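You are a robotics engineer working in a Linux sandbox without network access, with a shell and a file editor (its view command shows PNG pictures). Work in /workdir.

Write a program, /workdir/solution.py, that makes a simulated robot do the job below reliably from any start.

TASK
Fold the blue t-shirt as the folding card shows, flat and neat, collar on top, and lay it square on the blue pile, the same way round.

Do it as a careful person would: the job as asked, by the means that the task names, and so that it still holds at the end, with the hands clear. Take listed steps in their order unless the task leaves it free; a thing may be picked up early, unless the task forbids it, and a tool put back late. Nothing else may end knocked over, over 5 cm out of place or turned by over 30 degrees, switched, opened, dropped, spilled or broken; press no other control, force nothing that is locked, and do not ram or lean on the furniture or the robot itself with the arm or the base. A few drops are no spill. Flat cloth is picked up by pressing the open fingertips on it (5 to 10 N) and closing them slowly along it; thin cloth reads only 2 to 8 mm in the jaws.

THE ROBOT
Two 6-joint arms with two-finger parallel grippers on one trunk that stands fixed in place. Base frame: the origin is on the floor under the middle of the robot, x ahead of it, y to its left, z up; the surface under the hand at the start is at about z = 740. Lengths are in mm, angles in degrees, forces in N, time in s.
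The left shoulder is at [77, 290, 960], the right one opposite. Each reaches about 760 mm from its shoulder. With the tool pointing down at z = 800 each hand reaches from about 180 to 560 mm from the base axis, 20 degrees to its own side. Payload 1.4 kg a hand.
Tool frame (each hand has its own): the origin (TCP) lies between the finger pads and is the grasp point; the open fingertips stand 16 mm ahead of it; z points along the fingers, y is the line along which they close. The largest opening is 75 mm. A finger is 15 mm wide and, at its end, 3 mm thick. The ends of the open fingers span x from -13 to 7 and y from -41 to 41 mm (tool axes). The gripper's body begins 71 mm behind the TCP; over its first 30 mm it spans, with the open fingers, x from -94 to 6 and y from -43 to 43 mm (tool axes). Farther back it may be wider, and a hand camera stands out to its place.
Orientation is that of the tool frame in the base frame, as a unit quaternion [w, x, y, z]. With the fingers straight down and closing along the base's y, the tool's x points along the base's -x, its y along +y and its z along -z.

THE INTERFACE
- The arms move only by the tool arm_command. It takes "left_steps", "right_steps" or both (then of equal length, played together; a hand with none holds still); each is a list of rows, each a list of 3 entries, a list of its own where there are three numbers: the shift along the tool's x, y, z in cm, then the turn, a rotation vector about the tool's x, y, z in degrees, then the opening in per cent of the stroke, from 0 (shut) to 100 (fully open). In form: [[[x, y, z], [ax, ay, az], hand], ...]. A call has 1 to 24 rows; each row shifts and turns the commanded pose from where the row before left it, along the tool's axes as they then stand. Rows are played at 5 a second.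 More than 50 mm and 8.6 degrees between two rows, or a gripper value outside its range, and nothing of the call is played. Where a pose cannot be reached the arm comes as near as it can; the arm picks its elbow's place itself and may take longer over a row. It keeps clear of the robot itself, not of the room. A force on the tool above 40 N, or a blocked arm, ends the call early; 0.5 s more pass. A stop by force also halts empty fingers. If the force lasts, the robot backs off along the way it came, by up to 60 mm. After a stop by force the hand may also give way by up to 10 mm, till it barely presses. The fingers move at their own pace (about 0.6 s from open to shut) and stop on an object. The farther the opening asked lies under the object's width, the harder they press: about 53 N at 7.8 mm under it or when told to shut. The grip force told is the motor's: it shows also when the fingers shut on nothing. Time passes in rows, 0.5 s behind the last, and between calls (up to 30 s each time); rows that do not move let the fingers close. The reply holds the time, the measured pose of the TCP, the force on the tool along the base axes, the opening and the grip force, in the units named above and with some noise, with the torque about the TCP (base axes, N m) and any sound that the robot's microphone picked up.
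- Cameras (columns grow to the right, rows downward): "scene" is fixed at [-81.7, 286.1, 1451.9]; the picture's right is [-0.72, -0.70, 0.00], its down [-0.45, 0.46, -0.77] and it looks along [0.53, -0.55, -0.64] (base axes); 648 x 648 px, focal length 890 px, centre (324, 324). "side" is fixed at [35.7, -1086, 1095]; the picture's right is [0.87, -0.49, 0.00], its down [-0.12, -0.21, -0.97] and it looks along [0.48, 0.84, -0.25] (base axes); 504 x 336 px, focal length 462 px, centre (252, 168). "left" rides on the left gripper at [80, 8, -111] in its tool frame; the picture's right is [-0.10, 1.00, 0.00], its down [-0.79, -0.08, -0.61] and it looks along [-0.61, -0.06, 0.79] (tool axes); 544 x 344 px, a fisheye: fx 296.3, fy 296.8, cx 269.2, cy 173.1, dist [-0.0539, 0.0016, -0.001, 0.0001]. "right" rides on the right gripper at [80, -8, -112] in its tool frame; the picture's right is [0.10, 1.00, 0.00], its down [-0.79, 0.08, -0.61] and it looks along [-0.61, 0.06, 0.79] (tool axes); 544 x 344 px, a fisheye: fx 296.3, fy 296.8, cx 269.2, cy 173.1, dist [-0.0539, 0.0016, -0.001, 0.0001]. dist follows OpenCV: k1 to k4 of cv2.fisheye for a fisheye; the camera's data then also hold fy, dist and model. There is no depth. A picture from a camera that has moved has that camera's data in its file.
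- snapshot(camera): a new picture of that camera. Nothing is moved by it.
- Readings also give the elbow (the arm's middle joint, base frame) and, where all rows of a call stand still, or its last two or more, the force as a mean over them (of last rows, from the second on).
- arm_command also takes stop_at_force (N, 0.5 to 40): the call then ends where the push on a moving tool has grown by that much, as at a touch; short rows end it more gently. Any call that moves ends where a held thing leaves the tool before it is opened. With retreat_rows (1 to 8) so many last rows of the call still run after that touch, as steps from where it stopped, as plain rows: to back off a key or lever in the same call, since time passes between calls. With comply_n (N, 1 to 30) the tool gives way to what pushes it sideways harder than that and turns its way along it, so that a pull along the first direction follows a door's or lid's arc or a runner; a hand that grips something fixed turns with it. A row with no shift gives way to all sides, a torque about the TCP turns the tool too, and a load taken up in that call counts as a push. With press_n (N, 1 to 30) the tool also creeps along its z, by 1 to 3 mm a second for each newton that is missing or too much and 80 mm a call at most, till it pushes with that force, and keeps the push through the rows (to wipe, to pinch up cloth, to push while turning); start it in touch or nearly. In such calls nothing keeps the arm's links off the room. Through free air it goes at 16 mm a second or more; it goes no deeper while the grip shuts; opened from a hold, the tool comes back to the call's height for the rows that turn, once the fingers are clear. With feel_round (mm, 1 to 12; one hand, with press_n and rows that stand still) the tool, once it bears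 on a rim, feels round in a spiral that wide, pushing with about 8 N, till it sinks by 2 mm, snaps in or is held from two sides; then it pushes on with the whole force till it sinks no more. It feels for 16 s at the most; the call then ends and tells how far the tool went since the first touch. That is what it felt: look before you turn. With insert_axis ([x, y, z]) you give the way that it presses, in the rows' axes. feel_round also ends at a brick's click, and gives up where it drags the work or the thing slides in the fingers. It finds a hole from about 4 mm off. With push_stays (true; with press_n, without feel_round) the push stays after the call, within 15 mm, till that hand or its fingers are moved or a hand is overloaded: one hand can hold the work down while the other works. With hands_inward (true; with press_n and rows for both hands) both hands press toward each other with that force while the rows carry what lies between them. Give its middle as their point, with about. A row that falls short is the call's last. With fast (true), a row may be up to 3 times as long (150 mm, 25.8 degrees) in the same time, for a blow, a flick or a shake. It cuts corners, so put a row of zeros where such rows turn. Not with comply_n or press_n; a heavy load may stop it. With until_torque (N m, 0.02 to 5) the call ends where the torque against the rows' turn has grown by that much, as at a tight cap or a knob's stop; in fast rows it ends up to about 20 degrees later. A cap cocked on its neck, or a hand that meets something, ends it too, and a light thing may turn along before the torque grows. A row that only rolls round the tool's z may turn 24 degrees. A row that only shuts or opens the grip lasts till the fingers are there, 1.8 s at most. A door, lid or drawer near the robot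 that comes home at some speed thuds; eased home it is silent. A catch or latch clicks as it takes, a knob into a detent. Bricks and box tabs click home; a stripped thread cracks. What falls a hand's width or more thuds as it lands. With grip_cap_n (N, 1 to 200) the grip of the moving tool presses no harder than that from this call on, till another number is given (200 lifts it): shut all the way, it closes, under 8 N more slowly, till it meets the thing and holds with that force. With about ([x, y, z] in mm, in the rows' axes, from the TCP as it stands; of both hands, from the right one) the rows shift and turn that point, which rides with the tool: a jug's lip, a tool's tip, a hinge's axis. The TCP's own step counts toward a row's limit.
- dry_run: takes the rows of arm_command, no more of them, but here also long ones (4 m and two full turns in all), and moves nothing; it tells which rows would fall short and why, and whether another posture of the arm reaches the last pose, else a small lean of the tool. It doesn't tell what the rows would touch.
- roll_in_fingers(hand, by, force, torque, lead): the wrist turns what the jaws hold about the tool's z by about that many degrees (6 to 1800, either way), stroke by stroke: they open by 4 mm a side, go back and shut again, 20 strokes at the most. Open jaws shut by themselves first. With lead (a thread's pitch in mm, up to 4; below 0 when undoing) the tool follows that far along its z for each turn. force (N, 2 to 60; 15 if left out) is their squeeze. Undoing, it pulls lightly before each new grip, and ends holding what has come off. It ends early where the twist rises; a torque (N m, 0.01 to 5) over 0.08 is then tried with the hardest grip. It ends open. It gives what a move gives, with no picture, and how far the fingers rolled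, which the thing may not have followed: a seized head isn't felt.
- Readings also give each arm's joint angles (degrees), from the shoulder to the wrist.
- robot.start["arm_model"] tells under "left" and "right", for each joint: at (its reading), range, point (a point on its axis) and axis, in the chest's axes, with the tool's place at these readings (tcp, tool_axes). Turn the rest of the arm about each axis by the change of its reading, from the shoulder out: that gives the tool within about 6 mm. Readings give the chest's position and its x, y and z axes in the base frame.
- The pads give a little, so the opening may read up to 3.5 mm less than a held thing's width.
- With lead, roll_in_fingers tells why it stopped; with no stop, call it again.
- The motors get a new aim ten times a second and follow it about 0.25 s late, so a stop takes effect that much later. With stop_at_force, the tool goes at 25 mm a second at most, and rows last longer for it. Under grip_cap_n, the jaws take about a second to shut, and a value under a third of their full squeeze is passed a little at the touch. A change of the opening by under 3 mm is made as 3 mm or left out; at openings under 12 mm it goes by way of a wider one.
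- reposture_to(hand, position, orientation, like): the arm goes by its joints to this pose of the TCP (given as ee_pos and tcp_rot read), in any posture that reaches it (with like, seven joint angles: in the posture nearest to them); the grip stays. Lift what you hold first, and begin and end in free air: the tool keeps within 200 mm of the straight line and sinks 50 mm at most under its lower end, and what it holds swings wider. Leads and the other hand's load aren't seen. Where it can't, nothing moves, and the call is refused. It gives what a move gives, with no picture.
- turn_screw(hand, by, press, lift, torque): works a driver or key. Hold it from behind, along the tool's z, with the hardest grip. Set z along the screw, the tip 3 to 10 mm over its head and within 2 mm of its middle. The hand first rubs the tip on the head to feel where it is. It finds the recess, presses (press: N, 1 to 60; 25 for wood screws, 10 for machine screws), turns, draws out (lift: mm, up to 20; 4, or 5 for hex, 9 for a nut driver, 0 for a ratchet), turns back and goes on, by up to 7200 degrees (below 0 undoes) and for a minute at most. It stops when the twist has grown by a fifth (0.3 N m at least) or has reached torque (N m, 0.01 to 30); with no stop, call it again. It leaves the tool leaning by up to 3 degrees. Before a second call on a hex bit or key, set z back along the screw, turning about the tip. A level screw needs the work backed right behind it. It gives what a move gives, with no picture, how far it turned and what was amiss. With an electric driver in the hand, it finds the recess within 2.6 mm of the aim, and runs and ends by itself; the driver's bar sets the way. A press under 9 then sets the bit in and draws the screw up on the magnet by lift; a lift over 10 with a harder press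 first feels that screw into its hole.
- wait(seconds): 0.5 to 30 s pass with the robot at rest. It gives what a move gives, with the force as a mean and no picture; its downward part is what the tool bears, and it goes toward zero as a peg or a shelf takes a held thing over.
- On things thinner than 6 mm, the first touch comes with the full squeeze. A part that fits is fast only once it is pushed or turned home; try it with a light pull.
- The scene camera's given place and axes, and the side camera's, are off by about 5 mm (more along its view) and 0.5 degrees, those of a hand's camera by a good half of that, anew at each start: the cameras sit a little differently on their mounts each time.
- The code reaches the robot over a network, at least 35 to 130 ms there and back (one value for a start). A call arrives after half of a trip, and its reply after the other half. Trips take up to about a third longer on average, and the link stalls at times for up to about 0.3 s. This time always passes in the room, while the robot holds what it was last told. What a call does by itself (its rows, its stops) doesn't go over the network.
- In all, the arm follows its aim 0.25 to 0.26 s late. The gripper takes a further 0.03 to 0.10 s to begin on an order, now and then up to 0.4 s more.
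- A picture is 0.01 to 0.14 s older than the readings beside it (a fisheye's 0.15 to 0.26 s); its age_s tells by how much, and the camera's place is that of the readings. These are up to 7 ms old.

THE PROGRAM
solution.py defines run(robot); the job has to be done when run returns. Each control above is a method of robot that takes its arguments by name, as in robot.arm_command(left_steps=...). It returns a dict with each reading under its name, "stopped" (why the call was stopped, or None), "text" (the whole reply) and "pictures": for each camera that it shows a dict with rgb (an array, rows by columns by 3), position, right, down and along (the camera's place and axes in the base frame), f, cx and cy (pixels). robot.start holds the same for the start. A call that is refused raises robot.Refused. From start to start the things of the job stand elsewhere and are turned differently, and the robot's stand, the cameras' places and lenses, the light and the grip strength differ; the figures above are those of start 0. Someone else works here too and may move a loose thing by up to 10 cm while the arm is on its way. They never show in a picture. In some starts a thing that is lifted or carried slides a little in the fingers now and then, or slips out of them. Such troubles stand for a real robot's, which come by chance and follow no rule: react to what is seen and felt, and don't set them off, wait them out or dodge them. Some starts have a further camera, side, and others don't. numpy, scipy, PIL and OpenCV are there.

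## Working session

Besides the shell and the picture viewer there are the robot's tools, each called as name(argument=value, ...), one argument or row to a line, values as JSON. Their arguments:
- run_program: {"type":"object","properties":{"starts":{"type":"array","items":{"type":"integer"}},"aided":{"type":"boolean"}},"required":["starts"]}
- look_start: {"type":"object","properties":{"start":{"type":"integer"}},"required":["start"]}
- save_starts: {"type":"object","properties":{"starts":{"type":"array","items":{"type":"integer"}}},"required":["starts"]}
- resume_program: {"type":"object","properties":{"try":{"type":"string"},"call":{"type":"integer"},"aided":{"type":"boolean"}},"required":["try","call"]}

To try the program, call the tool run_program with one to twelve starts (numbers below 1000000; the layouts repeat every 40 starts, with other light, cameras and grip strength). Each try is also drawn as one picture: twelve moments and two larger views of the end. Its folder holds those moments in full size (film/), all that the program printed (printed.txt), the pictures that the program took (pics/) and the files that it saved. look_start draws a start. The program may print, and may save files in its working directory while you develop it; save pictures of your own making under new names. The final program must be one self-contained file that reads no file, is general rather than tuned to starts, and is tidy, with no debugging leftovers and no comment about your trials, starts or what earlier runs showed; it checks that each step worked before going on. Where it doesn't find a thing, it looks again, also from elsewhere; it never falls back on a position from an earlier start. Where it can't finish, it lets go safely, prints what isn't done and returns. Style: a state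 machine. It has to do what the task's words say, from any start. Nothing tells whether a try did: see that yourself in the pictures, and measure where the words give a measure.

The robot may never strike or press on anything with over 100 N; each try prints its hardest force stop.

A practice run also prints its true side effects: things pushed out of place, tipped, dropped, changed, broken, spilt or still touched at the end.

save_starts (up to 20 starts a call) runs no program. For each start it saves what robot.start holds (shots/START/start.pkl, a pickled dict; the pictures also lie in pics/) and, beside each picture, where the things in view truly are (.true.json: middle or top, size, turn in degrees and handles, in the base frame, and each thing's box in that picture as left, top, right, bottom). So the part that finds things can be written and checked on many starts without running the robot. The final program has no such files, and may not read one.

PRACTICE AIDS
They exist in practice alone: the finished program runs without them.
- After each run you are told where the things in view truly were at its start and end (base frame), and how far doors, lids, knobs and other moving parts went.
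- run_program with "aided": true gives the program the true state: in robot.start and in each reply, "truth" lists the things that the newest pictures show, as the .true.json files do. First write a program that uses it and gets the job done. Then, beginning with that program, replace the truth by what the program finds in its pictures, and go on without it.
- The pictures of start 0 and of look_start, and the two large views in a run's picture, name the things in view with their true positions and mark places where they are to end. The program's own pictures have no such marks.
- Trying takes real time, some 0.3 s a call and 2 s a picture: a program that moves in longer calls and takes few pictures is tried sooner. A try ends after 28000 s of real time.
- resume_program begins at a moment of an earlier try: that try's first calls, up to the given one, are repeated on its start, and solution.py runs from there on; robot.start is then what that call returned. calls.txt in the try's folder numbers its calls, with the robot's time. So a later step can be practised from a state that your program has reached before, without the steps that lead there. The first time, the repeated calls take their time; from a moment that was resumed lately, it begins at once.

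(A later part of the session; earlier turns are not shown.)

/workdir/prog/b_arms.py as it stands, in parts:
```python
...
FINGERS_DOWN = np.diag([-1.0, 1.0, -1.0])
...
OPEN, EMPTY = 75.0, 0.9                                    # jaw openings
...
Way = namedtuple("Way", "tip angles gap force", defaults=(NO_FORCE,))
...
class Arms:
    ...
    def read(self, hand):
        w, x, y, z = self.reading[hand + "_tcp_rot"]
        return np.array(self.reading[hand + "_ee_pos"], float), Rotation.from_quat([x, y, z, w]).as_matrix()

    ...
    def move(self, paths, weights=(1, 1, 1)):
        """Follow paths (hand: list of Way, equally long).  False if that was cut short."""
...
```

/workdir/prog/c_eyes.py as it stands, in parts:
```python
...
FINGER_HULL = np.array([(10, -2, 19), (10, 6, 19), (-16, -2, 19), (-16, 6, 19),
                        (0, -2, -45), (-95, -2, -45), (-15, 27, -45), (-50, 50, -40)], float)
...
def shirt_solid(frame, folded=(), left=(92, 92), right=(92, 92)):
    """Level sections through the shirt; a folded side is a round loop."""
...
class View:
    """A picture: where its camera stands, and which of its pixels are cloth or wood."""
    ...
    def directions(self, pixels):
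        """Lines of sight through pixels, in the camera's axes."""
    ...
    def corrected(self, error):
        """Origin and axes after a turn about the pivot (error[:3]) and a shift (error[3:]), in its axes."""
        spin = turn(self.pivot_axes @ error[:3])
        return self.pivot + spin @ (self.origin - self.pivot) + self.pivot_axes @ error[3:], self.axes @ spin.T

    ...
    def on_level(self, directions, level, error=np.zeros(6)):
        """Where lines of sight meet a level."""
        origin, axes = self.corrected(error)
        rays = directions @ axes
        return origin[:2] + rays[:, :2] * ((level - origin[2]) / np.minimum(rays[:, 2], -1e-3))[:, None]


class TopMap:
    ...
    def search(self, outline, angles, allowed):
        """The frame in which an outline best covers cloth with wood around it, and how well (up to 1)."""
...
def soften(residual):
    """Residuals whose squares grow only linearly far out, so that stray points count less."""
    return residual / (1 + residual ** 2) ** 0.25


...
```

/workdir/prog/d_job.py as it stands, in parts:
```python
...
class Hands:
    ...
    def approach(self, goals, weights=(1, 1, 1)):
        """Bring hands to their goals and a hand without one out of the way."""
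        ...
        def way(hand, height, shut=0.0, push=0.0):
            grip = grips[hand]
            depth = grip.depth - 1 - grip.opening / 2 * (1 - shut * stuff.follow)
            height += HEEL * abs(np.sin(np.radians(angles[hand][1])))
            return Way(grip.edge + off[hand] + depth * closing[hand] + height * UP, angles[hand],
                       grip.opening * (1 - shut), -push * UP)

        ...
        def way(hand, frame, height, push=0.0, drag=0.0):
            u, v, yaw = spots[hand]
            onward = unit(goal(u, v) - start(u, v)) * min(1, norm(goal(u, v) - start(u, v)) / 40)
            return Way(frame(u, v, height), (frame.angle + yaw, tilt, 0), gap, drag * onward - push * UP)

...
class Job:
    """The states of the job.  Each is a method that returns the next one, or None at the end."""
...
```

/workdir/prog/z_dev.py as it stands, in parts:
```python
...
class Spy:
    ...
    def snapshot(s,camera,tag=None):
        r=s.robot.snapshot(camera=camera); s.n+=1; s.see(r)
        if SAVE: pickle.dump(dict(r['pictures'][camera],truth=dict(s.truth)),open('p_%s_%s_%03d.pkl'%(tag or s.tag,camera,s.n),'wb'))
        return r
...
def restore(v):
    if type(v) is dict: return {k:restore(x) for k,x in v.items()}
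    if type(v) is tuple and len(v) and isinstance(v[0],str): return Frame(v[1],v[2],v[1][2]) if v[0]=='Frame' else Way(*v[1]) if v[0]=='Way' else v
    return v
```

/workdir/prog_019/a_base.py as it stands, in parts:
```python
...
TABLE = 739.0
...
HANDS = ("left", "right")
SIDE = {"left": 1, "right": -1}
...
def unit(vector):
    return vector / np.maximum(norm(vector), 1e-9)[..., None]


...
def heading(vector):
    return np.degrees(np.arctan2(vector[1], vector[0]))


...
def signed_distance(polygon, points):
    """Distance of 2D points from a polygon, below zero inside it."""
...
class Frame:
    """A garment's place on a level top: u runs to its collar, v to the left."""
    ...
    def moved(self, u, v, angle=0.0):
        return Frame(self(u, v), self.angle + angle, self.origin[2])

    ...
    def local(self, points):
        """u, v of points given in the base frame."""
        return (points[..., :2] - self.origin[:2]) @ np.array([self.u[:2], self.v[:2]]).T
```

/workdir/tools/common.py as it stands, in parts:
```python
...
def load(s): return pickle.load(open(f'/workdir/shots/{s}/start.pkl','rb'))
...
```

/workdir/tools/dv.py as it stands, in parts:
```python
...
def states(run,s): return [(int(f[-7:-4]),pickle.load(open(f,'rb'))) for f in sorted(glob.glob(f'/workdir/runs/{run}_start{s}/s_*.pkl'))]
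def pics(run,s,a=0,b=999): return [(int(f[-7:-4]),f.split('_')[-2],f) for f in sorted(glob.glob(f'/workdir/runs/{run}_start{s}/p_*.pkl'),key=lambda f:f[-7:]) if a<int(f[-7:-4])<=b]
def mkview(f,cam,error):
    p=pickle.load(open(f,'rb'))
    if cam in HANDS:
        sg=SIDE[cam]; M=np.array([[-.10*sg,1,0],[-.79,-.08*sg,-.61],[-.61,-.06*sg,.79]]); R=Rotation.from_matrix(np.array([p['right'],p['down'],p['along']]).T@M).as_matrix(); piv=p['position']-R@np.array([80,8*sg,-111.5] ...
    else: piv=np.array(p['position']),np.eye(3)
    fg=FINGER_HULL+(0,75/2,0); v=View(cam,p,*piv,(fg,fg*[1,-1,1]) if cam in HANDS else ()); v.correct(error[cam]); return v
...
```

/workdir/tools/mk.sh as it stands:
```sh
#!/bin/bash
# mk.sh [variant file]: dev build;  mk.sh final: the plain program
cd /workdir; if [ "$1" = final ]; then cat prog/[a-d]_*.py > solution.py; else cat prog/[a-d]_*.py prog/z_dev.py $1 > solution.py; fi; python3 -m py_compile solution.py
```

```bash
cd /workdir; awk '/== make_room/{p=1} p' runs/022_start38/log.txt | grep -v search | cut -c1-200 | head -48
```

```text
== make_room call 28 t46 real340
 #29 travel t54 | r [497 44 834] A[94 32 -2] e[-0 0 0] r[0 -0 -0] F[-7 -3 -0] g61.2 | l [488 168 834] A[-86 30 0] e[-2 1 -0] r[-0 -0 0] F[-6 -1 0] g61.5 
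 #30 push t56 | r [497 44 769] A[94 30 0] e[-1 0 -5] r[1 0 -0] F[-3 -2 1] g58.2 | l [488 168 769] A[-86 30 0] e[-3 1 -4] r[-1 0 0] F[-0 -1 1] g61.5 
 #31 press t58 | r [497 44 745] A[94 30 0] e[1 -1 4] r[1 -0 -0] F[-6 -3 5] g58.2 | l [488 168 745] A[-86 30 0] e[0 0 6] r[-1 0 1] F[-3 0 7] g58.2 
 #32 press t59 | r [497 44 745] A[94 30 0] e[1 -1 4] r[1 0 -0] F[-6 -4 5] g58.2 | l [488 168 745] A[-86 30 0] e[1 -0 7] r[-1 0 1] F[-3 1 5] g58.2 
 #33 push t62 | r [539 47 745] A[91 38 -3] e[17 0 9] r[-1 1 -3] F[-7 -4 3] g58.2 | l [531 171 745] A[-86 30 0] e[22 -1 10] r[-1 1 5] F[-7 0 2] g58.5 
 #34 let_go t64 | r [539 47 815] A[90 40 -4] e[-2 -4 -1] r[-1 -0 1] F[-2 0 -1] g61.2 | l [531 171 815] A[-86 30 0] e[0 1 2] r[-1 0 0] F[-1 0 -1] g58.5 
== inspect_shirt call 34 t64 real556
 #35 travel t68 | r [256 -33 939] A[0 0 0] e[1 -2 -1] r[-0 -0 -0] F[4 3 1] g73.2 | l [256 237 939] A[0 0 0] e[-1 0 0] r[0 0 0] F[3 -0 0] g73.5 
 shirt [252.7 95.7] 2.7 (1, -1) {1: array([78.1, 79.9]), -1: array([72.5, 81.9])} None
 T inspect_shirt own [[4, -34, 7], [9, 51, 7], [342, -71, 25], [334, 64, 17]] neck [417, -4, 3] corners [[-2, -74], [416, -84], [409, 78], [-5, 73]] top 28
== fold_hem call 38 t68 real570
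 #39 travel t75 | r [278 36 824] A[93 30 0] e[-0 -0 -1] r[0 -0 -0] F[-1 1 1] g73.2 | l [272 163 824] A[-87 30 0] e[-4 3 -5] r[0 -1 -1] F[-3 0 0] g73.5 
 #40 pinch t76 | r [278 36 774] A[93 30 0] e[-2 -0 -3] r[1 -0 -0] F[-1 1 2] g73.2 | l [272 163 774] A[-87 30 0] e[-3 2 -2] r[-1 -0 -0] F[-0 -2 2] g73.5 
 shift left [3.5 0.2 0 ]
 shift right [-6.5 -0.3 0 ]
 #43 pinch t78 | r [271 35 768] A[93 30 0] e[4 2 0] r[0 0 -0] F[-0 -0 1] g36.3 | l [275 164 768] A[-87 30 0] e[-0 -0 -2] r[-1 -0 -0] F[-2 -0 1] g36.3 
 #44 press t80 | r [271 35 750] A[93 30 0] e[-2 -5 -3] r[-0 -1 1] F[-1 -3 8] g36.0 | l [275 164 750] A[-87 30 0] e[-6 2 -2] r[-1 -1 -1] F[-1 1 11] g36.3 
 #45 pinch t82 | r [280 36 750] A[93 30 0] e[-5 -2 -3] r[1 -1 1] F[-4 -2 9] g5.7 | l [284 164 750] A[-87 30 0] e[-5 1 -4] r[-1 -1 -1] F[-2 -1 3] g0.0 
 #46 let_go t84 | r [280 36 820] A[93 30 0] e[6 12 9] r[1 3 -2] F[0 1 -0] g35.7 | l [284 164 820] A[-87 30 0] e[12 -9 6] r[-1 2 2] F[-1 -1 -2] g36.0 
== inspect_shirt call 46 t84 real710
 #47 travel t88 | r [273 -30 939] A[0 0 0] e[-3 -1 -4] r[-0 -0 -1] F[-3 -2 -2] g72.6 | l [273 240 939] A[0 0 0] e[-3 0 -2] r[0 -1 0] F[-4 -1 -2] g74.1 
 shirt [252.4 87.2] 4.2 (1, -1) {1: array([84.6, 80.3]), -1: array([65.6, 86.4])} None
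 T inspect_shirt own [[6, -28, 16], [5, 56, 7], [337, -72, 25], [334, 62, 17]] neck [416, -8, 3] corners [[3, -73], [413, -89], [411, 74], [-9, 79]] top 28
== fold_hem call 50 t88 real722
 #51 travel t96 | r [278 34 824] A[94 30 0] e[2 0 -1] r[0 -0 -1] F[-0 0 1] g72.6 | l [269 162 824] A[-86 30 0] e[-0 1 -2] r[0 -1 0] F[-2 -1 2] g74.1 
 #52 pinch t97 | r [278 34 774] A[94 30 0] e[-1 -2 -4] r[1 -1 -0] F[-0 0 2] g72.6 | l [269 162 774] A[-86 30 0] e[-3 2 -2] r[-1 -0 -0] F[0 -1 2] g74.1 
 shift left [-0.5 -0 0 ]
 shift right [0.5 0 0 ]
 #55 pinch t98 | r [279 34 768] A[94 30 0] e[-1 -0 -3] r[1 -0 -0] F[-2 -1 2] g35.7 | l [268 162 768] A[-86 30 0] e[-2 1 -4] r[-1 -0 -0] F[-2 0 2] g36.0 
 #56 press t100 | r [279 34 750] A[94 30 0] e[-3 -4 -4] r[1 -1 1] F[-2 -0 8] g35.4 | l [268 162 750] A[-86 30 0] e[-6 3 -2] r[-1 -1 -1] F[-1 1 14] g35.7 
 #57 press t102 | r [279 34 750] A[94 30 0] e[-3 -5 -4] r[1 -2 1] F[-2 -2 12] g35.4 | l [268 162 750] A[-86 30 0] e[-6 3 -2] r[-1 -1 -1] F[-4 2 10] g35.7 
 #58 pinch t104 | r [288 35 750] A[94 30 0] e[-3 -2 -4] r[1 -1 1] F[-3 -3 10] g5.7 | l [277 163 750] A[-86 30 0] e[-6 1 -4] r[-1 -1 -1] F[-3 -1 3] g0.0 
 #59 let_go t105 | r [288 35 820] A[94 30 0] e[7 12 8] r[1 3 -2] F[-0 1 -1] g35.7 | l [277 163 820] A[-86 30 0] e[13 -9 5] r[-1 2 3] F[-0 -1 -1] g36.0 
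== inspect_shirt call 59 t105 real796
 #60 travel t110 | r [272 -33 939] A[0 0 0] e[-2 -0 -3] r[-0 -0 -1] F[-2 -2 -2] g72.6 | l [272 237 939] A[0 0 0] e[-3 1 -3] r[0 -0 0] F[-4 -0 -2] g72.6 
 shirt [250.3 88.1] 4.5 (1, -1) {1: array([82.1, 78 ]), -1: array([68.1, 88.1])} None
 T inspect_shirt own [[9, -30, 16], [6, 53, 7], [339, -75, 25], [336, 60, 17]] neck [418, -11, 3] corners [[8, -76], [415, -92], [414, 70], [-7, 76]] top 28
== fold_hem call 63 t110 real809
 #64 travel t117 | r [277 33 824] A[95 30 0] e[1 0 -1] r[0 -0 -1] F[-1 1 2] g72.6 | l [267 161 824] A[-85 30 0] e[-0 2 -2] r[0 -1 0] F[-1 -1 2] g72.6 
 #65 pinch t118 | r [277 33 774] A[95 30 0] e[-0 -1 -3] r[1 -0 -0] F[0 1 1] g72.6 | l [267 161 774] A[-85 30 0] e[-4 2 -3] r[-1 -0 -0] F[-1 -0 2] g72.6 
 shift left [0 0 0]
 shift right [3 0.2 0 ]
 #68 pinch t120 | r [280 33 768] A[95 30 0] e[-1 0 -1] r[1 -0 -1] F[-1 -1 2] g35.7 | l [267 161 768] A[-85 30 0] e[-0 1 -3] r[-1 -0 0] F[-2 -0 1] g36.6 
 #69 press t122 | r [280 33 750] A[95 30 0] e[-5 -6 -4] r[1 -2 1] F[-2 -3 10] g35.4 | l [267 161 750] A[-85 30 0] e[-7 3 -2] r[-1 -1 -1] F[-1 2 12] g36.3 
 #70 pinch t124 | r [289 34 750] A[95 30 0] e[-5 -3 -5] r[1 -1 1] F[-4 -2 9] g5.4 | l [276 161 750] A[-85 30 0] e[-4 2 -4] r[-1 -1 -1] F[-3 -0 6] g0.0 
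 #71 let_go t126 | r [289 34 820] A[95 30 0] e[6 10 7] r[1 3 -2] F[-1 0 -1] g36.3 | l [276 161 820] A[-85 30 0] e[15 -10 6] r[-1 2 3] F[-0 -1 -1] g36.0 
== inspect_shirt call 71 t126 real898
```

```bash
cd /workdir; CROP=0,1,0,1 python3 tools/pv.py v/a.png 280 022 "38 3 29 17" hover_left:1 hover_right:1 hover_left:-1; grep -h errors runs/022_start{38,3,29,17,7,4}/log.txt | sed 's/array//g' | cut -c1-130
```

```text
 errors {'left': ([-3.2, 0.7, -4 , -3.4, 3.6, -3.4]), 'right': ([0.9, -1.4, 1 , 3.7, 0.6, -1.7]), 'scene': ([-0 , 0.1, -0.1, 0.6, 
 errors {'left': ([-3.6, 0.2, -1.9, 0.1, 2.9, -3.7]), 'right': ([-1.1, 0.9, -2.8, 0 , -0.4, -2.3]), 'scene': ([-0.1, 0 , -0.1, 0.3
 errors {'left': ([-3.1, 1.3, 2.2, -0.2, -0.1, -4.6]), 'right': ([0.7, -1.9, -0 , -1.4, -0.6, -1 ]), 'scene': ([0.2, -0.4, -0.1, -
 errors {'left': ([-2 , -2 , 3.1, -1.1, -0 , -1.4]), 'right': ([0.5, 0.9, -1.7, 0.8, 1.6, -3.7]), 'scene': ([0.4, 0.1, 0.1, -0.3, 
 errors {'left': ([-2 , -1.4, -3.4, -0.8, 7.9, -4.4]), 'right': ([0.1, 0.5, -4.4, -2.9, -0.5, -3.4]), 'scene': ([0.3, 0.2, 0.2, -6
 errors {'left': ([1.9, 0.3, -0.4, -3.9, -0.1, -2.6]), 'right': ([-4 , -1.4, 6.9, 3.4, 5.2, 0.7]), 'scene': ([-0.2, -0.4, -0.2, -1
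```

View /workdir/v/a.png

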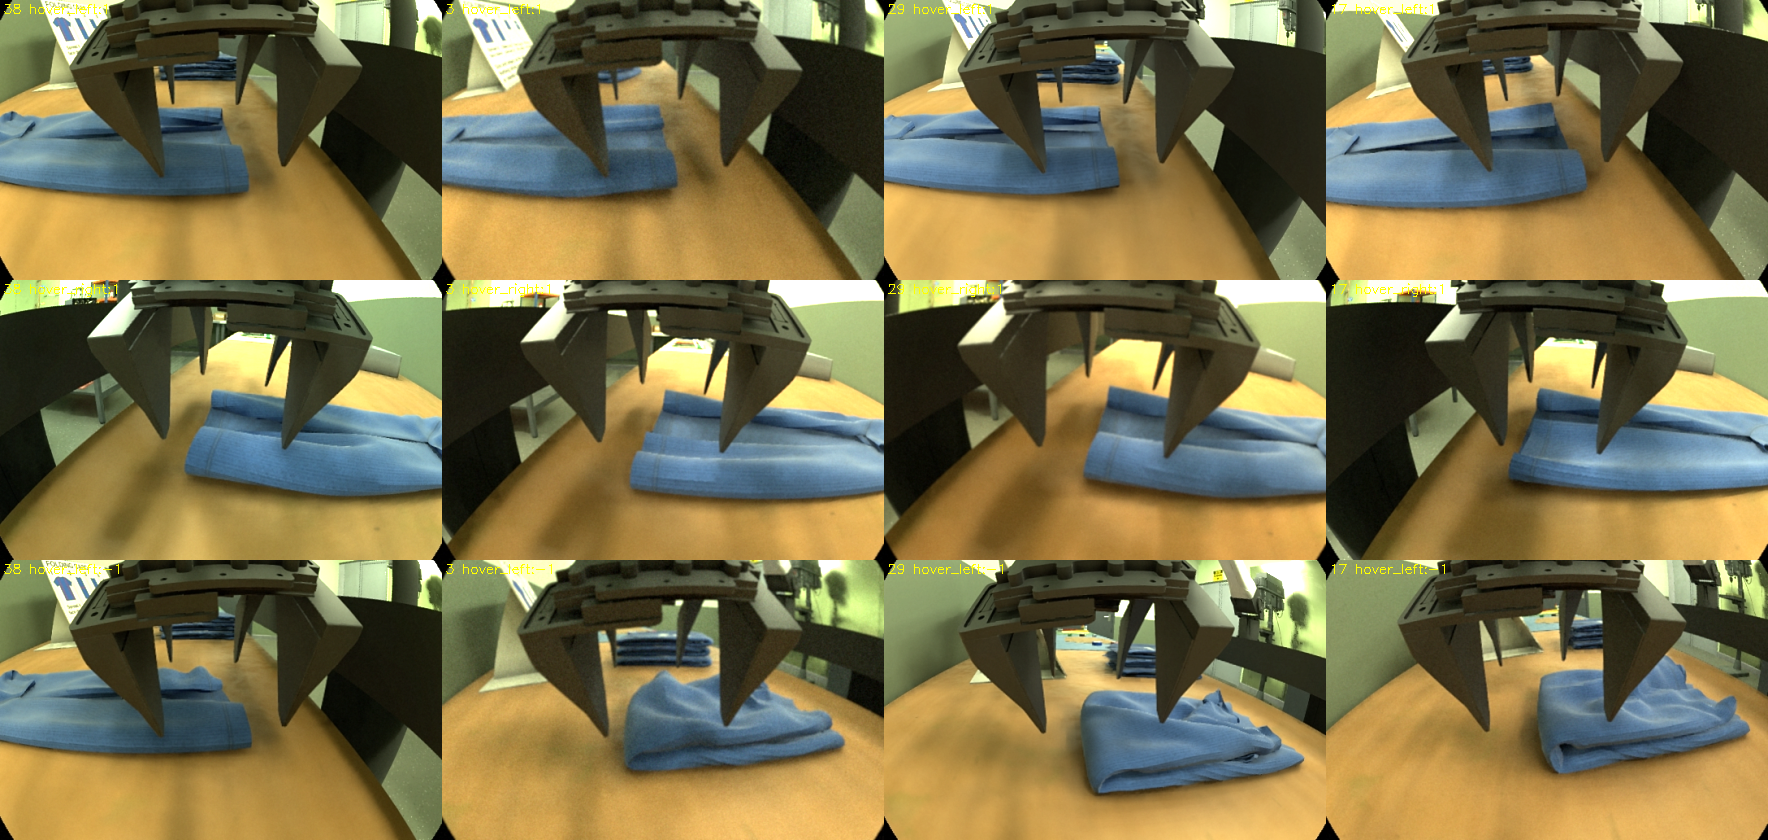

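```bash
cd /workdir; cat > tools/t25.py <<'E'
# t25.py run starts : per-picture rotation errors from the table's two long edges
import sys; sys.path.insert(0,'/workdir/tools'); from dv import *
np.set_printoptions(precision=1,suppress=True,linewidth=200)
Z={c:np.zeros(6) for c in('left','right','scene')}
def woodrim(v):
    w=cv2.morphologyEx(v.wood,cv2.MORPH_OPEN,np.ones((3,3))); 
    e=(w>0)&(cv2.erode(w,np.ones((3,3)))==0)&(cv2.erode(v.shown,np.ones((9,9)))>0)&(cv2.dilate(v.cloth,np.ones((9,9)))==0)
    r,c=np.nonzero(e); return v.directions(np.c_[c,r].astype(float))
def res(v,d,err,line):
    o,A=v.corrected(err); n=unit(np.cross(line.origin-o,line.v)); return np.degrees(d@A@n)
def fit(v,lines,e0):
    d=woodrim(v); d=d[(d@v.axes)[:,2]<-.03]; x=e0.copy(); sc=np.array([5,5,5,2,2,2.])
    for gate in(5,3,1.5,.7,.4):
        sel=[d[abs(res(v,d,x,l))<gate] for l in lines]
        x=least_squares(lambda x:np.concatenate([soften(res(v,s,x,l)/(gate/5))/np.sqrt(len(s)+1)*gate/5*30 for s,l in zip(sel,lines)]+[(x-np.r_[0,0,0,e0[3:]])/sc]),x).x
    return x,[len(s) for s in sel]
if __name__=='__main__':
  run=sys.argv[1]
  for s in sys.argv[2:]:
    st=states(run,s); E=restore(st[1][1]['eyes'])['error']; P=pics(run,s)
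    vs=[mkview(f,c,E) for n,c,f in P if 'survey' in f or 'inspect_shirt' in f][:9]
    F=restore(st[1][1]['job'])['table_edge']; pts=[v.on_level(woodrim(v),TABLE) for v in vs]
    q=F.local(np.vstack(pts)); q=q[(abs(q[:,1])<500)]; h,b=np.histogram(q[:,0],np.arange(520,900,8)); back=b[h.argmax()]+4
    x=np.array([0,0,back])
    for gate in(15,8,5):
        G=F.moved(x[0],0,x[1]); sel=[[p[(abs(G.local(p)[:,0]-o)<gate*k)&(abs(G.local(p)[:,1])<500)] for p in pts] for o,k in((0,1),(x[2],2.5))]
        x=least_squares(lambda x:np.concatenate([soften((F.moved(x[0],0,x[1]).local(p)[:,0]-o)/k)/np.sqrt(len(p)+30) for S,o,k in zip(sel,(0,x[2]),(2,5)) for p in S]),x).x
    G=F.moved(x[0],0,x[1]); lines=[G,G.moved(x[2],0)]; print('==',s,'edge',G.origin[:2],round(G.angle,1),'depth',round(x[2]))
    for h in HANDS:
        print(' ',h,'learned',E[h])
        for n,c,f in P:
            if c==h and re.search('survey|hover',f):
                v=mkview(f,c,Z); e,cnt=fit(v,lines,E[h]); a=Rotation.from_matrix(v.pivot_axes@FINGERS_DOWN).as_euler('ZXY',degrees=True)
                print('    ',n,f.split('/p_')[1][:6],v.pivot.round(),a[[0,2,1]].round(),'tool',e,'base',v.pivot_axes@e[:3],cnt)
E
python3 tools/t25.py 022 38 3 4 2>&1 | cut -c1-170
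```

```text
== 38 edge [164.8   1.4] -0.4 depth 688
  left learned [-3.2  0.7 -4.  -3.4  3.6 -3.4]
     2 survey [262. 134. 986.] [ 1. -0. -0.] tool [ -2.2   0.9  -2.8 -11.2   3.5   0.9] base [2.2 1.  2.8] [172, 95]
     19 hover_ [511. 344. 776.] [16. -1. -3.] tool [-0.5  2.9 -0.3 -3.4  3.6 -3.4] base [-0.3  3.   0.1] [0, 219]
     41 hover_ [270. 172. 787.] [-93. -31.  -1.] tool [ 1.8 -1.3 -9.9  3.4 11.3  7.4] base [-0.8  6.6  7.6] [304, 117]
     53 hover_ [267. 171. 786.] [-91. -31.  -1.] tool [  1.8  -1.1 -10.1   3.1  11.6   7.3] base [-0.9  6.8  7.8] [293, 135]
     66 hover_ [264. 170. 785.] [-91. -31.  -1.] tool [ 1.8 -1.2 -9.8  2.9 11.8  7.2] base [-1.   6.5  7.6] [293, 145]
     78 hover_ [265. 168. 786.] [-91. -31.  -1.] tool [ 1.9 -1.1 -9.8  2.9 11.7  7.1] base [-0.9  6.7  7.5] [286, 136]
     90 hover_ [265. 169. 785.] [-92. -31.  -1.] tool [ 2.  -1.3 -9.5  3.2 11.6  7.3] base [-1.   6.6  7.2] [306, 144]
  right learned [ 0.9 -1.4  1.   3.7  0.6 -1.7]
     3 survey [ 262. -133.  985.] [ 1. -1.  0.] tool [ 2.3 -3.2  0.4  9.2  0.7 -4.2] base [-2.2 -3.3 -0.5] [201, 133]
     7 hover_ [ 537. -145.  775.] [-9. -7.  1.] tool [ 0.   0.2 -0.   3.7  0.6 -1.7] base [-0.   0.2  0. ] [0, 209]
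     42 hover_ [277.  29. 784.] [ 95. -28.   0.] tool [ 2.4 -4.9  8.6 11.1 -6.6 10.6] base [ 4.7  2.4 -8.7] [365, 143]
     54 hover_ [279.  26. 784.] [ 96. -28.  -0.] tool [ 2.5 -5.   8.9 11.5 -6.5 11.1] base [ 4.7  2.5 -9. ] [368, 145]
     67 hover_ [279.  25. 785.] [ 97. -28.  -0.] tool [ 2.6 -5.1  9.  11.5 -6.4 10.9] base [ 4.9  2.6 -9.2] [369, 139]
     79 hover_ [278.  26. 783.] [ 97. -28.  -0.] tool [ 2.6 -5.   9.  11.6 -6.4 11.1] base [ 4.7  2.6 -9.2] [385, 150]
     91 hover_ [277.  23. 784.] [ 96. -29.   0.] tool [ 2.4 -4.9  8.7 11.4 -6.5 10.8] base [ 4.7  2.5 -8.8] [374, 137]
== 3 edge [161.7   2.8] 0.8 depth 695
  left learned [-3.6  0.2 -1.9  0.1  2.9 -3.7]
     2 survey [260. 137. 986.] [ 1.  0. -0.] tool [-4.6 -1.  -0.7  0.4  2.9 -3.8] base [ 4.6 -0.9  0.7] [196, 93]
     19 hover_ [536. 298. 774.] [15. -0. -3.] tool [-1.1  2.6  0.   0.1  2.9 -3.6] base [ 0.4  2.8 -0.2] [0, 254]
     41 hover_ [258. 119. 786.] [-94. -30.  -2.] tool [-1.2 -3.1 -8.1  4.2  7.9  2.5] base [-2.6  3.3  7.7] [244, 141]
     88 hover_ [510.  57. 800.] [-96. -34.   1.] tool [ -4.4  -1.  -16.4   5.2   2.7   3.8] base [-0.6  5.7 16. ] [162, 82]
     106 hover_ [508.  52. 801.] [-96. -34.   1.] tool [ -4.7  -1.1 -17.    5.3   2.7   4. ] base [-0.8  5.7 16.6] [167, 74]
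     123 hover_ [506.  45. 800.] [-99. -34.   1.] tool [ -5.8  -1.6 -19.3   5.6   2.7   4.5] base [-1.1  6.2 19.2] [164, 65]
     141 hover_ [505.  43. 800.] [-101.  -34.    1.] tool [ -5.2  -1.1 -19.    5.7   2.7   4.5] base [-0.3  6.5 18.7] [155, 66]
     159 hover_ [498.  41. 798.] [-103.  -34.    1.] tool [-11.3  -4.3 -31.    3.9   2.9   1.9] base [-3.   8.8 31.9] [122, 59]
  right learned [-1.1  0.9 -2.8  0.  -0.4 -2.3]
     3 survey [ 261. -133.  985.] [ 1. -0.  0.] tool [ 2.  -3.5 -6.8  1.7 -0.4 -3.2] base [-1.9 -3.5  6.8] [78, 60]
     7 hover_ [ 537. -200.  777.] [-16.  -5.  -1.] tool [ 2.1 -3.  -1.1 -0.  -0.4 -2.4] base [-2.9 -2.3  1. ] [0, 125]
     42 hover_ [257. -28. 784.] [ 88. -31.   1.] tool [-1.1 -5.   2.9  7.8 -9.8 11.9] base [ 5.1  2.2 -2. ] [346, 144]
     89 hover_ [505. -98. 798.] [ 86. -29.  -3.] tool [-0.2 -0.4 -2.4  0.9 -0.3 -0.7] base [ 0.2 -1.   2.2] [131, 214]
     107 hover_ [500. -96. 800.] [ 85. -29.  -3.] tool [-0.4 -0.8 -3.3  1.2 -0.3 -0.2] base [ 0.6 -1.3  3.2] [138, 224]
     124 hover_ [489. -99. 800.] [ 83. -29.  -2.] tool [ 2.   1.5  2.4 -0.8 -0.4 -3.9] base [-1.4 -0.4 -3.1] [116, 214]
     142 hover_ [482. -99. 800.] [ 80. -29.  -3.] tool [ 2.6  2.   3.5 -1.2 -0.3 -4.6] base [-1.9 -0.2 -4.4] [103, 212]
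     160 hover_ [ 471. -101.  799.] [ 78. -29.  -3.] tool [-0.8 -0.8 -3.5  2.  -0.6  1.4] base [ 0.4 -1.2  3.5] [159, 211]
== 4 edge [161.7  -2.8] -2.2 depth 695
  left learned [ 1.9  0.3 -0.4 -3.9 -0.1 -2.6]
     2 survey [261. 134. 986.] [1. 1. 0.] tool [ 1.7  0.5  2.1 -2.9 -0.  -3.1] base [-1.7  0.5 -2.1] [256, 108]
     19 hover_ [499. 344. 777.] [29. -0.  2.] tool [ 2.1 -0.1 -0.6 -3.9 -0.1 -2.6] base [-1.8 -1.1  0.6] [0, 220]
     43 hover_ [233. 109. 786.] [-80. -30.   2.] tool [ 4.4 -1.5  5.2 -1.   8.9  6.3] base [-1.4  1.1 -6.8] [95, 207]
     58 hover_ [238. 110. 785.] [-80. -30.   2.] tool [ 2.8 -0.6  2.6 -1.2  9.2  6.5] base [-0.7  1.  -3.7] [227, 190]
     105 hover_ [502.  42. 805.] [-91. -34.   2.] tool [ 2.  -1.7  2.  -1.3 -0.2  1.2] base [-1.6  0.6 -2.8] [216, 220]
  right learned [-4.  -1.4  6.9  3.4  5.2  0.7]
     3 survey [ 260. -134.  986.] [ 0. -0. -0.] tool [-5.1  0.3  9.2 12.6  5.6 -3.5] base [ 5.1  0.2 -9.2] [283, 147]
     7 hover_ [ 602. -133.  781.] [  5. -26.  -7.] tool [-5.5 -2.   5.3  3.3  5.2  0.7] base [ 7.5 -1.7 -2. ] [0, 368]
     44 hover_ [260. -34. 784.] [105. -28.  -7.] tool [ 2.1 -8.4 15.4  5.8  3.7  4. ] base [  8.4   7.8 -13.5] [396, 146]
     59 hover_ [263. -34. 784.] [106. -28.  -7.] tool [ 2.5 -8.3 15.5  5.7  3.9  3.8] base [  8.2   7.6 -13.8] [412, 147]
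     106 hover_ [ 498. -111.  800.] [ 93. -26.  -7.] tool [ 2.  -3.3  7.1  1.4  4.8 -3.3] base [ 4.1  1.6 -6.8] [167, 224]
```

```bash
cd /workdir; cat > var/v23.py <<'E'
def calib(s):
    F=s.shirt; A=s.arms; out=[]
    for h in HANDS:
        k=SIDE[h]
        for (x,y,z),ang in [((250,100,230),(0,0,0)),((300,200,230),(-45*k,0,0)),((400,230,200),(-90*k,0,0)),((400,260,180),(-90*k,25,0)),((270,260,150),(-80*k,20,0)),((480,260,150),(-90*k,20,0)),((300,-20,200),(45*k,0,0)),((260,60,150),(0,25,0)),((250,100,230),(0,0,0))]:
            s.hands.approach({h:Way(np.array([x,F(200,0)[1]+y*k,TABLE+z]),ang,OPEN)}); A.move({h:[A.way[h]]*2})
            r=SPY.robot.snapshot(camera=h); SPY.n+=1
            out.append((h,r['pictures'][h],A.read(h),A.reading[h+'_joint angles'],A.way[h].tip,A.way[h].angles,A.drift[h].copy()))
    pickle.dump(out,open('cal.pkl','wb'))
Job.calib=calib
def draw_near(s): return s.calib
Job.draw_near=draw_near
E
tools/mk.sh var/v23.py
```

```text
(no output)
```

run_program(
  starts=[38,3,4,29,7,17],
  aided=true,
)

```text
start 38: the program ran to its end; ended at 76 s after 63 calls; force stops 0; side effects: none; picture: runs/023_start38/film.png
truly, at the start (base frame, mm): blue t-shirt middle [416.0, 92.0, 742.0], its own corners (two of the hem, then the upper outer ends) [[196.0, -90.0, 742.0], [174.0, 243.0, 742.0], [514.0, 352.0, 743.0], [548.0, -152.0, 743.0]], the middle of its top edge [618.0, 106.0, 742.0], 100% lying open; folded blue t-shirt middle [302.0, -366.0, 792.0], turned -83.0 degrees; folded blue t-shirt middle [314.0, -361.0, 771.0], turned -82.0 degrees; folded blue t-shirt middle [307.0, -358.0, 750.0], turned -85.0 degrees
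truly, at the end (base frame, mm): blue t-shirt middle [416.0, 92.0, 742.0], its own corners (two of the hem, then the upper outer ends) [[196.0, -90.0, 742.0], [174.0, 243.0, 742.0], [514.0, 352.0, 743.0], [548.0, -152.0, 743.0]], the middle of its top edge [618.0, 106.0, 742.0], 100% lying open; folded blue t-shirt middle [302.0, -366.0, 792.0], turned -83.0 degrees; folded blue t-shirt middle [314.0, -361.0, 771.0], turned -82.0 degrees; folded blue t-shirt middle [307.0, -358.0, 750.0], turned -85.0 degrees; folding card middle [675.0, -441.0, 873.0], turned -92.0 degrees

start 3: the program ran to its end; ended at 78 s after 63 calls; force stops 0; side effects: none; picture: runs/023_start3/film.png
truly, at the start (base frame, mm): blue t-shirt middle [425.0, 40.0, 742.0], its own corners (two of the hem, then the upper outer ends) [[196.0, -131.0, 742.0], [191.0, 202.0, 742.0], [534.0, 293.0, 742.0], [544.0, -210.0, 743.0]], the middle of its top edge [628.0, 43.0, 742.0], 100% lying open; folded blue t-shirt middle [378.0, -363.0, 792.0], turned -109.0 degrees; folded blue t-shirt middle [386.0, -370.0, 771.0], turned -107.0 degrees; folded blue t-shirt middle [382.0, -361.0, 750.0], turned -110.0 degrees
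truly, at the end (base frame, mm): blue t-shirt middle [425.0, 40.0, 742.0], its own corners (two of the hem, then the upper outer ends) [[196.0, -131.0, 742.0], [191.0, 202.0, 742.0], [534.0, 293.0, 742.0], [544.0, -210.0, 743.0]], the middle of its top edge [628.0, 43.0, 742.0], 100% lying open; folded blue t-shirt middle [378.0, -363.0, 792.0], turned -109.0 degrees; folded blue t-shirt middle [386.0, -370.0, 771.0], turned -107.0 degrees; folded blue t-shirt middle [382.0, -361.0, 750.0], turned -110.0 degrees; folding card middle [691.0, -445.0, 873.0], turned -81.0 degrees

start 4: the program ran to its end; ended at 80 s after 63 calls; force stops 0; side effects: none; picture: runs/023_start4/film.png
truly, at the start (base frame, mm): blue t-shirt middle [440.0, 88.0, 742.0], its own corners (two of the hem, then the upper outer ends) [[255.0, -129.0, 742.0], [175.0, 194.0, 742.0], [491.0, 361.0, 743.0], [612.0, -129.0, 743.0]], the middle of its top edge [637.0, 137.0, 742.0], 100% lying open; folded blue t-shirt middle [352.0, -346.0, 792.0], turned -79.0 degrees; folded blue t-shirt middle [364.0, -340.0, 771.0], turned -78.0 degrees; folded blue t-shirt middle [357.0, -336.0, 750.0], turned -81.0 degrees
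truly, at the end (base frame, mm): blue t-shirt middle [440.0, 88.0, 742.0], its own corners (two of the hem, then the upper outer ends) [[255.0, -129.0, 742.0], [175.0, 194.0, 742.0], [491.0, 361.0, 743.0], [612.0, -129.0, 743.0]], the middle of its top edge [637.0, 137.0, 742.0], 100% lying open; folded blue t-shirt middle [352.0, -346.0, 792.0], turned -79.0 degrees; folded blue t-shirt middle [364.0, -340.0, 771.0], turned -78.0 degrees; folded blue t-shirt middle [357.0, -336.0, 750.0], turned -81.0 degrees; folding card middle [624.0, -478.0, 873.0], turned -92.0 degrees

start 29: the program ran to its end; ended at 73 s after 63 calls; force stops 0; side effects: none; picture: runs/023_start29/film.png
truly, at the start (base frame, mm): blue t-shirt middle [461.0, 54.0, 742.0], its own corners (two of the hem, then the upper outer ends) [[244.0, -130.0, 742.0], [217.0, 202.0, 742.0], [555.0, 315.0, 743.0], [596.0, -188.0, 743.0]], the middle of its top edge [663.0, 70.0, 742.0], 100% lying open; folded blue t-shirt middle [315.0, -375.0, 792.0], turned -92.0 degrees; folded blue t-shirt middle [325.0, -378.0, 771.0], turned -91.0 degrees; folded blue t-shirt middle [319.0, -374.0, 750.0], turned -94.0 degrees
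truly, at the end (base frame, mm): blue t-shirt middle [461.0, 54.0, 742.0], its own corners (two of the hem, then the upper outer ends) [[244.0, -130.0, 742.0], [217.0, 202.0, 742.0], [555.0, 315.0, 743.0], [596.0, -188.0, 743.0]], the middle of its top edge [663.0, 70.0, 742.0], 100% lying open; folded blue t-shirt middle [315.0, -375.0, 792.0], turned -92.0 degrees; folded blue t-shirt middle [325.0, -378.0, 771.0], turned -91.0 degrees; folded blue t-shirt middle [319.0, -374.0, 750.0], turned -94.0 degrees; folding card middle [660.0, -468.0, 873.0], turned -79.0 degrees

start 7: the program ran to its end; ended at 74 s after 63 calls; force stops 0; side effects: none; picture: runs/023_start7/film.png
truly, at the start (base frame, mm): blue t-shirt middle [447.0, 48.0, 742.0], its own corners (two of the hem, then the upper outer ends) [[206.0, -104.0, 742.0], [226.0, 228.0, 742.0], [576.0, 294.0, 743.0], [547.0, -210.0, 743.0]], the middle of its top edge [650.0, 37.0, 742.0], 100% lying open; folded blue t-shirt middle [323.0, -371.0, 792.0], turned -87.0 degrees; folded blue t-shirt middle [336.0, -370.0, 771.0], turned -86.0 degrees; folded blue t-shirt middle [330.0, -367.0, 750.0], turned -89.0 degrees
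truly, at the end (base frame, mm): blue t-shirt middle [447.0, 48.0, 742.0], its own corners (two of the hem, then the upper outer ends) [[206.0, -104.0, 742.0], [226.0, 228.0, 742.0], [576.0, 294.0, 743.0], [547.0, -210.0, 743.0]], the middle of its top edge [650.0, 37.0, 742.0], 100% lying open; folded blue t-shirt middle [323.0, -371.0, 792.0], turned -87.0 degrees; folded blue t-shirt middle [336.0, -370.0, 771.0], turned -86.0 degrees; folded blue t-shirt middle [330.0, -367.0, 750.0], turned -89.0 degrees

start 17: the program ran to its end; ended at 75 s after 63 calls; force stops 0; side effects: none; picture: runs/023_start17/film.png
truly, at the start (base frame, mm): blue t-shirt middle [438.0, 39.0, 742.0], its own corners (two of the hem, then the upper outer ends) [[205.0, -126.0, 742.0], [208.0, 207.0, 742.0], [555.0, 290.0, 743.0], [550.0, -215.0, 743.0]], the middle of its top edge [641.0, 37.0, 742.0], 100% lying open; folded blue t-shirt middle [318.0, -428.0, 792.0], turned -90.0 degrees; folded blue t-shirt middle [331.0, -429.0, 771.0], turned -89.0 degrees; folded blue t-shirt middle [322.0, -426.0, 750.0], turned -92.0 degrees
truly, at the end (base frame, mm): blue t-shirt middle [438.0, 39.0, 742.0], its own corners (two of the hem, then the upper outer ends) [[205.0, -126.0, 742.0], [208.0, 207.0, 742.0], [555.0, 290.0, 743.0], [550.0, -215.0, 743.0]], the middle of its top edge [641.0, 37.0, 742.0], 100% lying open; folded blue t-shirt middle [318.0, -428.0, 792.0], turned -90.0 degrees; folded blue t-shirt middle [331.0, -429.0, 771.0], turned -89.0 degrees; folded blue t-shirt middle [322.0, -426.0, 750.0], turned -92.0 degrees; folding card middle [636.0, -526.0, 873.0], turned -73.0 degrees
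```

```bash
cd /workdir; cat > tools/t26.py <<'E'
# t26.py starts : pose of each calibration picture from the spread shirt
import sys; sys.path.insert(0,'/workdir/tools'); from dv import *
np.set_printoptions(precision=1,suppress=True,linewidth=200); out={}
for s in sys.argv[1:]:
    st=states('023',s); E=restore(st[1][1]['eyes'])['error']; t=st[1][1]['truth']['shirt']; C=np.array(t['own_corners']); hem=C[:2].mean(0); F=Frame(hem,heading(np.array(t['neck'])-hem))
    sec=shirt_solid(F); P=Frame(st[1][1]['truth'][2]['centre'],st[1][1]['truth'][2]['yaw']+90); print('==',s,E['left'],E['right']); out[s]=[]
    for h,p,(tcp,R),q,tip,ang,drift in pickle.load(open(f'runs/023_start{s}/cal.pkl','rb')):
        fg=FINGER_HULL+(0,75/2,0); v=View(h,p,tcp,R,(fg,fg*[1,-1,1])); x=E[h].copy(); sc=np.array([8,8,8,10,10,10.])
        def miss(x,rim):
            m=np.min([signed_distance(pl,v.on_level(rim,lv,x)) for pl,lv in sec],0); o,A=v.corrected(x); d=rim@A
            return m*np.minimum(1,abs(d[:,2])**1.5*400/(o[2]-TABLE))
        for gate in(40,25,12,6,3):
            rim=v.rim[(v.rim@v.axes)[:,2]<-.15]; rim=rim[abs(miss(x,rim))<gate]; rim=rim[::len(rim)//300+1]
            r=least_squares(lambda x:np.r_[soften(miss(x,rim)/(gate/4))*gate/4*.4,x/sc],x); x=r.x
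        sd=np.sqrt(np.diag(np.linalg.inv(r.jac.T@r.jac))); out[s].append((h,tcp,R,q,x,r.jac.T@r.jac,drift))
        print(' ',h[0],tip.round(),ang.round(),'tool',x,'sd',sd[:3],len(rim),'%.1f'%np.median(abs(miss(x,rim))))
pickle.dump(out,open('v/cal.pkl','wb'))
E
python3 tools/t26.py 38 3 4 29 7 17 > v/cal.txt; head -57 v/cal.txt
```

```text
== 38 [-3.2  0.6 -4.2 -3.7  4.1 -3. ] [ 1.  -1.6  1.2  4.   0.8 -1.5]
  l [250. 191. 969.] [0. 0. 0.] tool [-2.9  1.4 -4.4 -0.9  1.6 -5.4] sd [0.3 0.3 0.2] 265 0.1
  l [300. 291. 969.] [-45.   0.   0.] tool [ 0.5  2.1 -4.4  2.5  0.8 -6. ] sd [0.2 0.2 0.1] 272 0.1
  l [400. 321. 939.] [-90.   0.   0.] tool [ 2.8  0.3 -3.9  3.4 -0.2 -1.7] sd [0.3 0.2 0.2] 259 0.3
  l [400. 351. 919.] [-88.  22.   0.] tool [ 2.8 -0.2 -5.   2.6 -1.8 -1.2] sd [0.2 0.1 0.1] 293 0.2
  l [270. 351. 889.] [-80.  20.   0.] tool [ 2.8 -0.  -4.9  2.4 -3.3 -1.9] sd [0.2 0.1 0.2] 270 0.3
  l [480. 351. 889.] [-90.  20.   0.] tool [ 2.6 -0.3 -5.2  3.7 -2.4 -0.4] sd [0.2 0.2 0.2] 295 0.4
  l [300.  71. 939.] [45.  0.  0.] tool [-2.4 -1.9 -4.1 -9.3  6.5  0.6] sd [0.3 0.2 0.2] 231 0.2
  l [260. 151. 889.] [ 0. 25.  0.] tool [-2.7  0.7 -4.1  0.5  6.5 -0.1] sd [0.2 0.1 0.2] 266 0.3
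  l [250. 191. 969.] [0. 0. 0.] tool [-3.   1.4 -4.5 -1.5  1.2 -6.4] sd [0.4 0.3 0.2] 274 0.1
  r [250.  -9. 969.] [0. 0. 0.] tool [ 0.7 -1.8  1.   4.3  2.1 -1.4] sd [0.3 0.2 0.1] 297 0.1
  r [ 300. -109.  969.] [45.  0.  0.] tool [ 1.  -0.5  0.7  4.1  1.3 -2.4] sd [0.2 0.3 0.2] 228 0.1
  r [ 400. -139.  939.] [90.  0.  0.] tool [ 0.3  0.2  0.4  4.5 -2.3 -1.9] sd [0.3 0.2 0.2] 261 0.2
  r [ 400. -169.  919.] [90. 25.  0.] tool [ 0.1  0.6  0.5  6.7 -1.  -1.7] sd [0.2 0.1 0.1] 294 0.3
  r [ 270. -169.  889.] [80. 20.  0.] tool [ 0.9  0.2  0.8  7.9 -0.5 -3.6] sd [0.2 0.1 0.2] 243 0.2
  r [ 480. -169.  889.] [90. 20.  0.] tool [ 0.2  0.5  0.5  5.5 -1.  -0.1] sd [0.2 0.2 0.2] 291 0.4
  r [300. 111. 939.] [-46.   0.   2.] tool [-1.1 -1.8  0.6  2.9 -2.1  0.3] sd [0.2 0.2 0.2] 242 0.3
  r [260.  31. 889.] [ 0. 25.  0.] tool [ 0.3 -1.5  0.9  5.9  0.1 -2. ] sd [0.2 0.2 0.2] 253 0.2
  r [250.  -9. 969.] [0. 0. 0.] tool [ 0.8 -1.7  0.8  5.4  4.1 -2. ] sd [0.3 0.2 0.1] 293 0.1
== 3 [-3.5  0.5 -2.   0.4  3.8 -4.8] [-1.1  0.9 -2.8 -0.3 -0.9 -2.5]
  l [250. 144. 969.] [0. 0. 0.] tool [-3.2  1.3 -1.5 -0.5  4.5 -7.4] sd [0.3 0.2 0.2] 229 0.1
  l [300. 244. 969.] [-45.   0.   0.] tool [ -0.    2.5  -1.7   2.8   3.3 -10.8] sd [0.2 0.2 0.2] 245 0.2
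  l [400. 274. 939.] [-90.   0.   0.] tool [ 2.9  0.8 -1.1  4.1  6.2 -5.9] sd [0.3 0.2 0.2] 238 0.3
  l [400. 304. 919.] [-90.  25.   0.] tool [ 2.6 -0.1 -2.4  3.4  3.2 -4.9] sd [0.2 0.1 0.2] 285 0.3
  l [270. 304. 889.] [-80.  20.   0.] tool [ 2.7  0.5 -2.3  3.6  0.6 -5.6] sd [0.2 0.1 0.2] 262 0.2
  l [480. 304. 889.] [-90.  20.   0.] tool [ 2.7 -0.2 -2.5  5.   3.6 -2.8] sd [0.2 0.1 0.2] 271 0.4
  l [300.  24. 939.] [45.  0.  0.] tool [-3.  -2.1 -1.4 -8.1  4.8 -1.6] sd [0.3 0.2 0.2] 231 0.3
  l [260. 104. 889.] [ 0. 25.  0.] tool [-3.4  0.9 -0.8 -0.1  8.9 -1.9] sd [0.2 0.1 0.2] 262 0.3
  l [250. 144. 969.] [0. 0. 0.] tool [-3.4  1.4 -1.6 -1.6  2.7 -9.1] sd [0.3 0.2 0.1] 294 0.2
  r [250. -56. 969.] [0. 0. 0.] tool [-0.2  1.2 -2.3 -0.5 -3.  -5. ] sd [0.4 0.3 0.1] 229 0.1
  r [ 300. -156.  969.] [45.  0.  0.] tool [-1.6  0.  -2.6  1.6 -6.2 -2.8] sd [0.2 0.2 0.2] 236 0.2
  r [ 400. -186.  939.] [90.  0.  0.] tool [-1.6 -1.4 -2.8  2.5 -9.9 -0.1] sd [0.3 0.2 0.2] 284 0.3
  r [ 400. -216.  919.] [90. 25.  0.] tool [-0.8 -1.7 -2.4  2.4 -8.9 -1.4] sd [0.2 0.1 0.1] 291 0.2
  r [ 270. -216.  889.] [80. 20.  0.] tool [-1.  -1.3 -2.3  3.  -7.  -3.1] sd [0.2 0.1 0.2] 256 0.2
  r [ 480. -216.  889.] [90. 20.  0.] tool [-0.5 -1.7 -2.4  2.3 -8.2 -1.7] sd [0.3 0.2 0.2] 230 0.2
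  r [300.  64. 939.] [-45.  -0.   2.] tool [-0.   0.9 -2.6 -4.2 -7.7 -2.1] sd [0.2 0.2 0.2] 244 0.2
  r [260. -16. 889.] [ 0. 25.  0.] tool [ -0.1   1.3  -2.7   3.4 -10.   -0.4] sd [0.2 0.2 0.2] 243 0.1
  r [250. -56. 969.] [0. 0. 0.] tool [-0.1  0.9 -2.5  1.6 -1.8 -3.8] sd [0.5 0.3 0.2] 226 0.1
== 4 [ 1.9  0.2 -0.2 -3.7  0.3 -2.2] [-4.1 -1.2  6.8  2.9  4.6 -0.6]
  l [250. 177. 969.] [0. 0. 0.] tool [ 1.5  0.8 -0.8  6.1 -0.8 -6.1] sd [0.4 0.3 0.1] 279 0.1
  l [300. 277. 969.] [-45.   0.   0.] tool [ 1.6 -1.5 -0.8  5.6 -0.  -4.2] sd [0.3 0.2 0.1] 291 0.1
  l [400. 307. 939.] [-90.   0.   0.] tool [ 0.1 -2.8 -0.7  6.1  1.6 -0.6] sd [0.2 0.2 0.2] 235 0.2
  l [400. 337. 919.] [-90.  25.   0.] tool [-1.4 -2.9 -0.5  7.   2.9 -4. ] sd [0.2 0.1 0.2] 292 0.2
  l [270. 337. 889.] [-80.  20.   0.] tool [-0.7 -3.1 -0.5  4.9  2.9 -3. ] sd [0.2 0.1 0.2] 265 0.2
  l [480. 337. 889.] [-90.  20.   0.] tool [-0.9 -3.2 -0.8  8.7  3.7 -2.4] sd [0.2 0.2 0.2] 227 0.4
  l [300.  57. 939.] [45.  0.  0.] tool [ 0.2  1.3 -1.   2.5  3.5 -4.2] sd [0.2 0.2 0.2] 234 0.1
  l [260. 137. 889.] [ 0. 25.  0.] tool [ 0.7  1.2 -0.8  8.1  2.5 -4.7] sd [0.2 0.1 0.2] 294 0.1
  l [250. 177. 969.] [0. 0. 0.] tool [ 1.5  0.5 -0.8  6.  -0.4 -5.6] sd [0.3 0.3 0.1] 289 0.1
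  r [250. -23. 969.] [0. 1. 2.] tool [-3.5  0.2  7.2 11.8 10.4 -5. ] sd [0.2 0.1 0.1] 296 0.1
  r [ 300. -123.  969.] [45.  0.  0.] tool [-2.7 -2.6  7.1  7.7 14.8 -3.2] sd [0.2 0.2 0.1] 291 0.1
  r [ 400. -153.  939.] [90.  0.  0.] tool [ 0.3 -3.4  6.8  5.3  9.6 -4.1] sd [0.3 0.2 0.2] 240 0.2
  r [ 400. -183.  919.] [90. 25.  0.] tool [  1.2  -3.    6.    6.    6.7 -10.1] sd [0.2 0.1 0.1] 281 0.2
  r [ 270. -183.  889.] [80. 20.  0.] tool [  0.2  -3.3   6.5   5.1  10.8 -11.2] sd [0.2 0.2 0.2] 266 0.2
  r [ 480. -183.  889.] [90. 20.  0.] tool [ 1.5 -3.1  6.1  7.6  6.9 -7.6] sd [0.2 0.1 0.1] 277 0.3
  r [300.  97. 939.] [-44.  -2.   6.] tool [-2.4  2.7  6.9  6.5  2.9 -6.5] sd [0.2 0.3 0.2] 256 0.3
  r [260.  17. 889.] [ 0. 25.  0.] tool [-2.8  1.4  7.8 13.3  8.8 -7.1] sd [0.2 0.1 0.2] 249 0.1
  r [250. -23. 969.] [0. 1. 2.] tool [-3.5  0.1  7.  13.  11.8 -5. ] sd [0.2 0.1 0.1] 284 0.1
```

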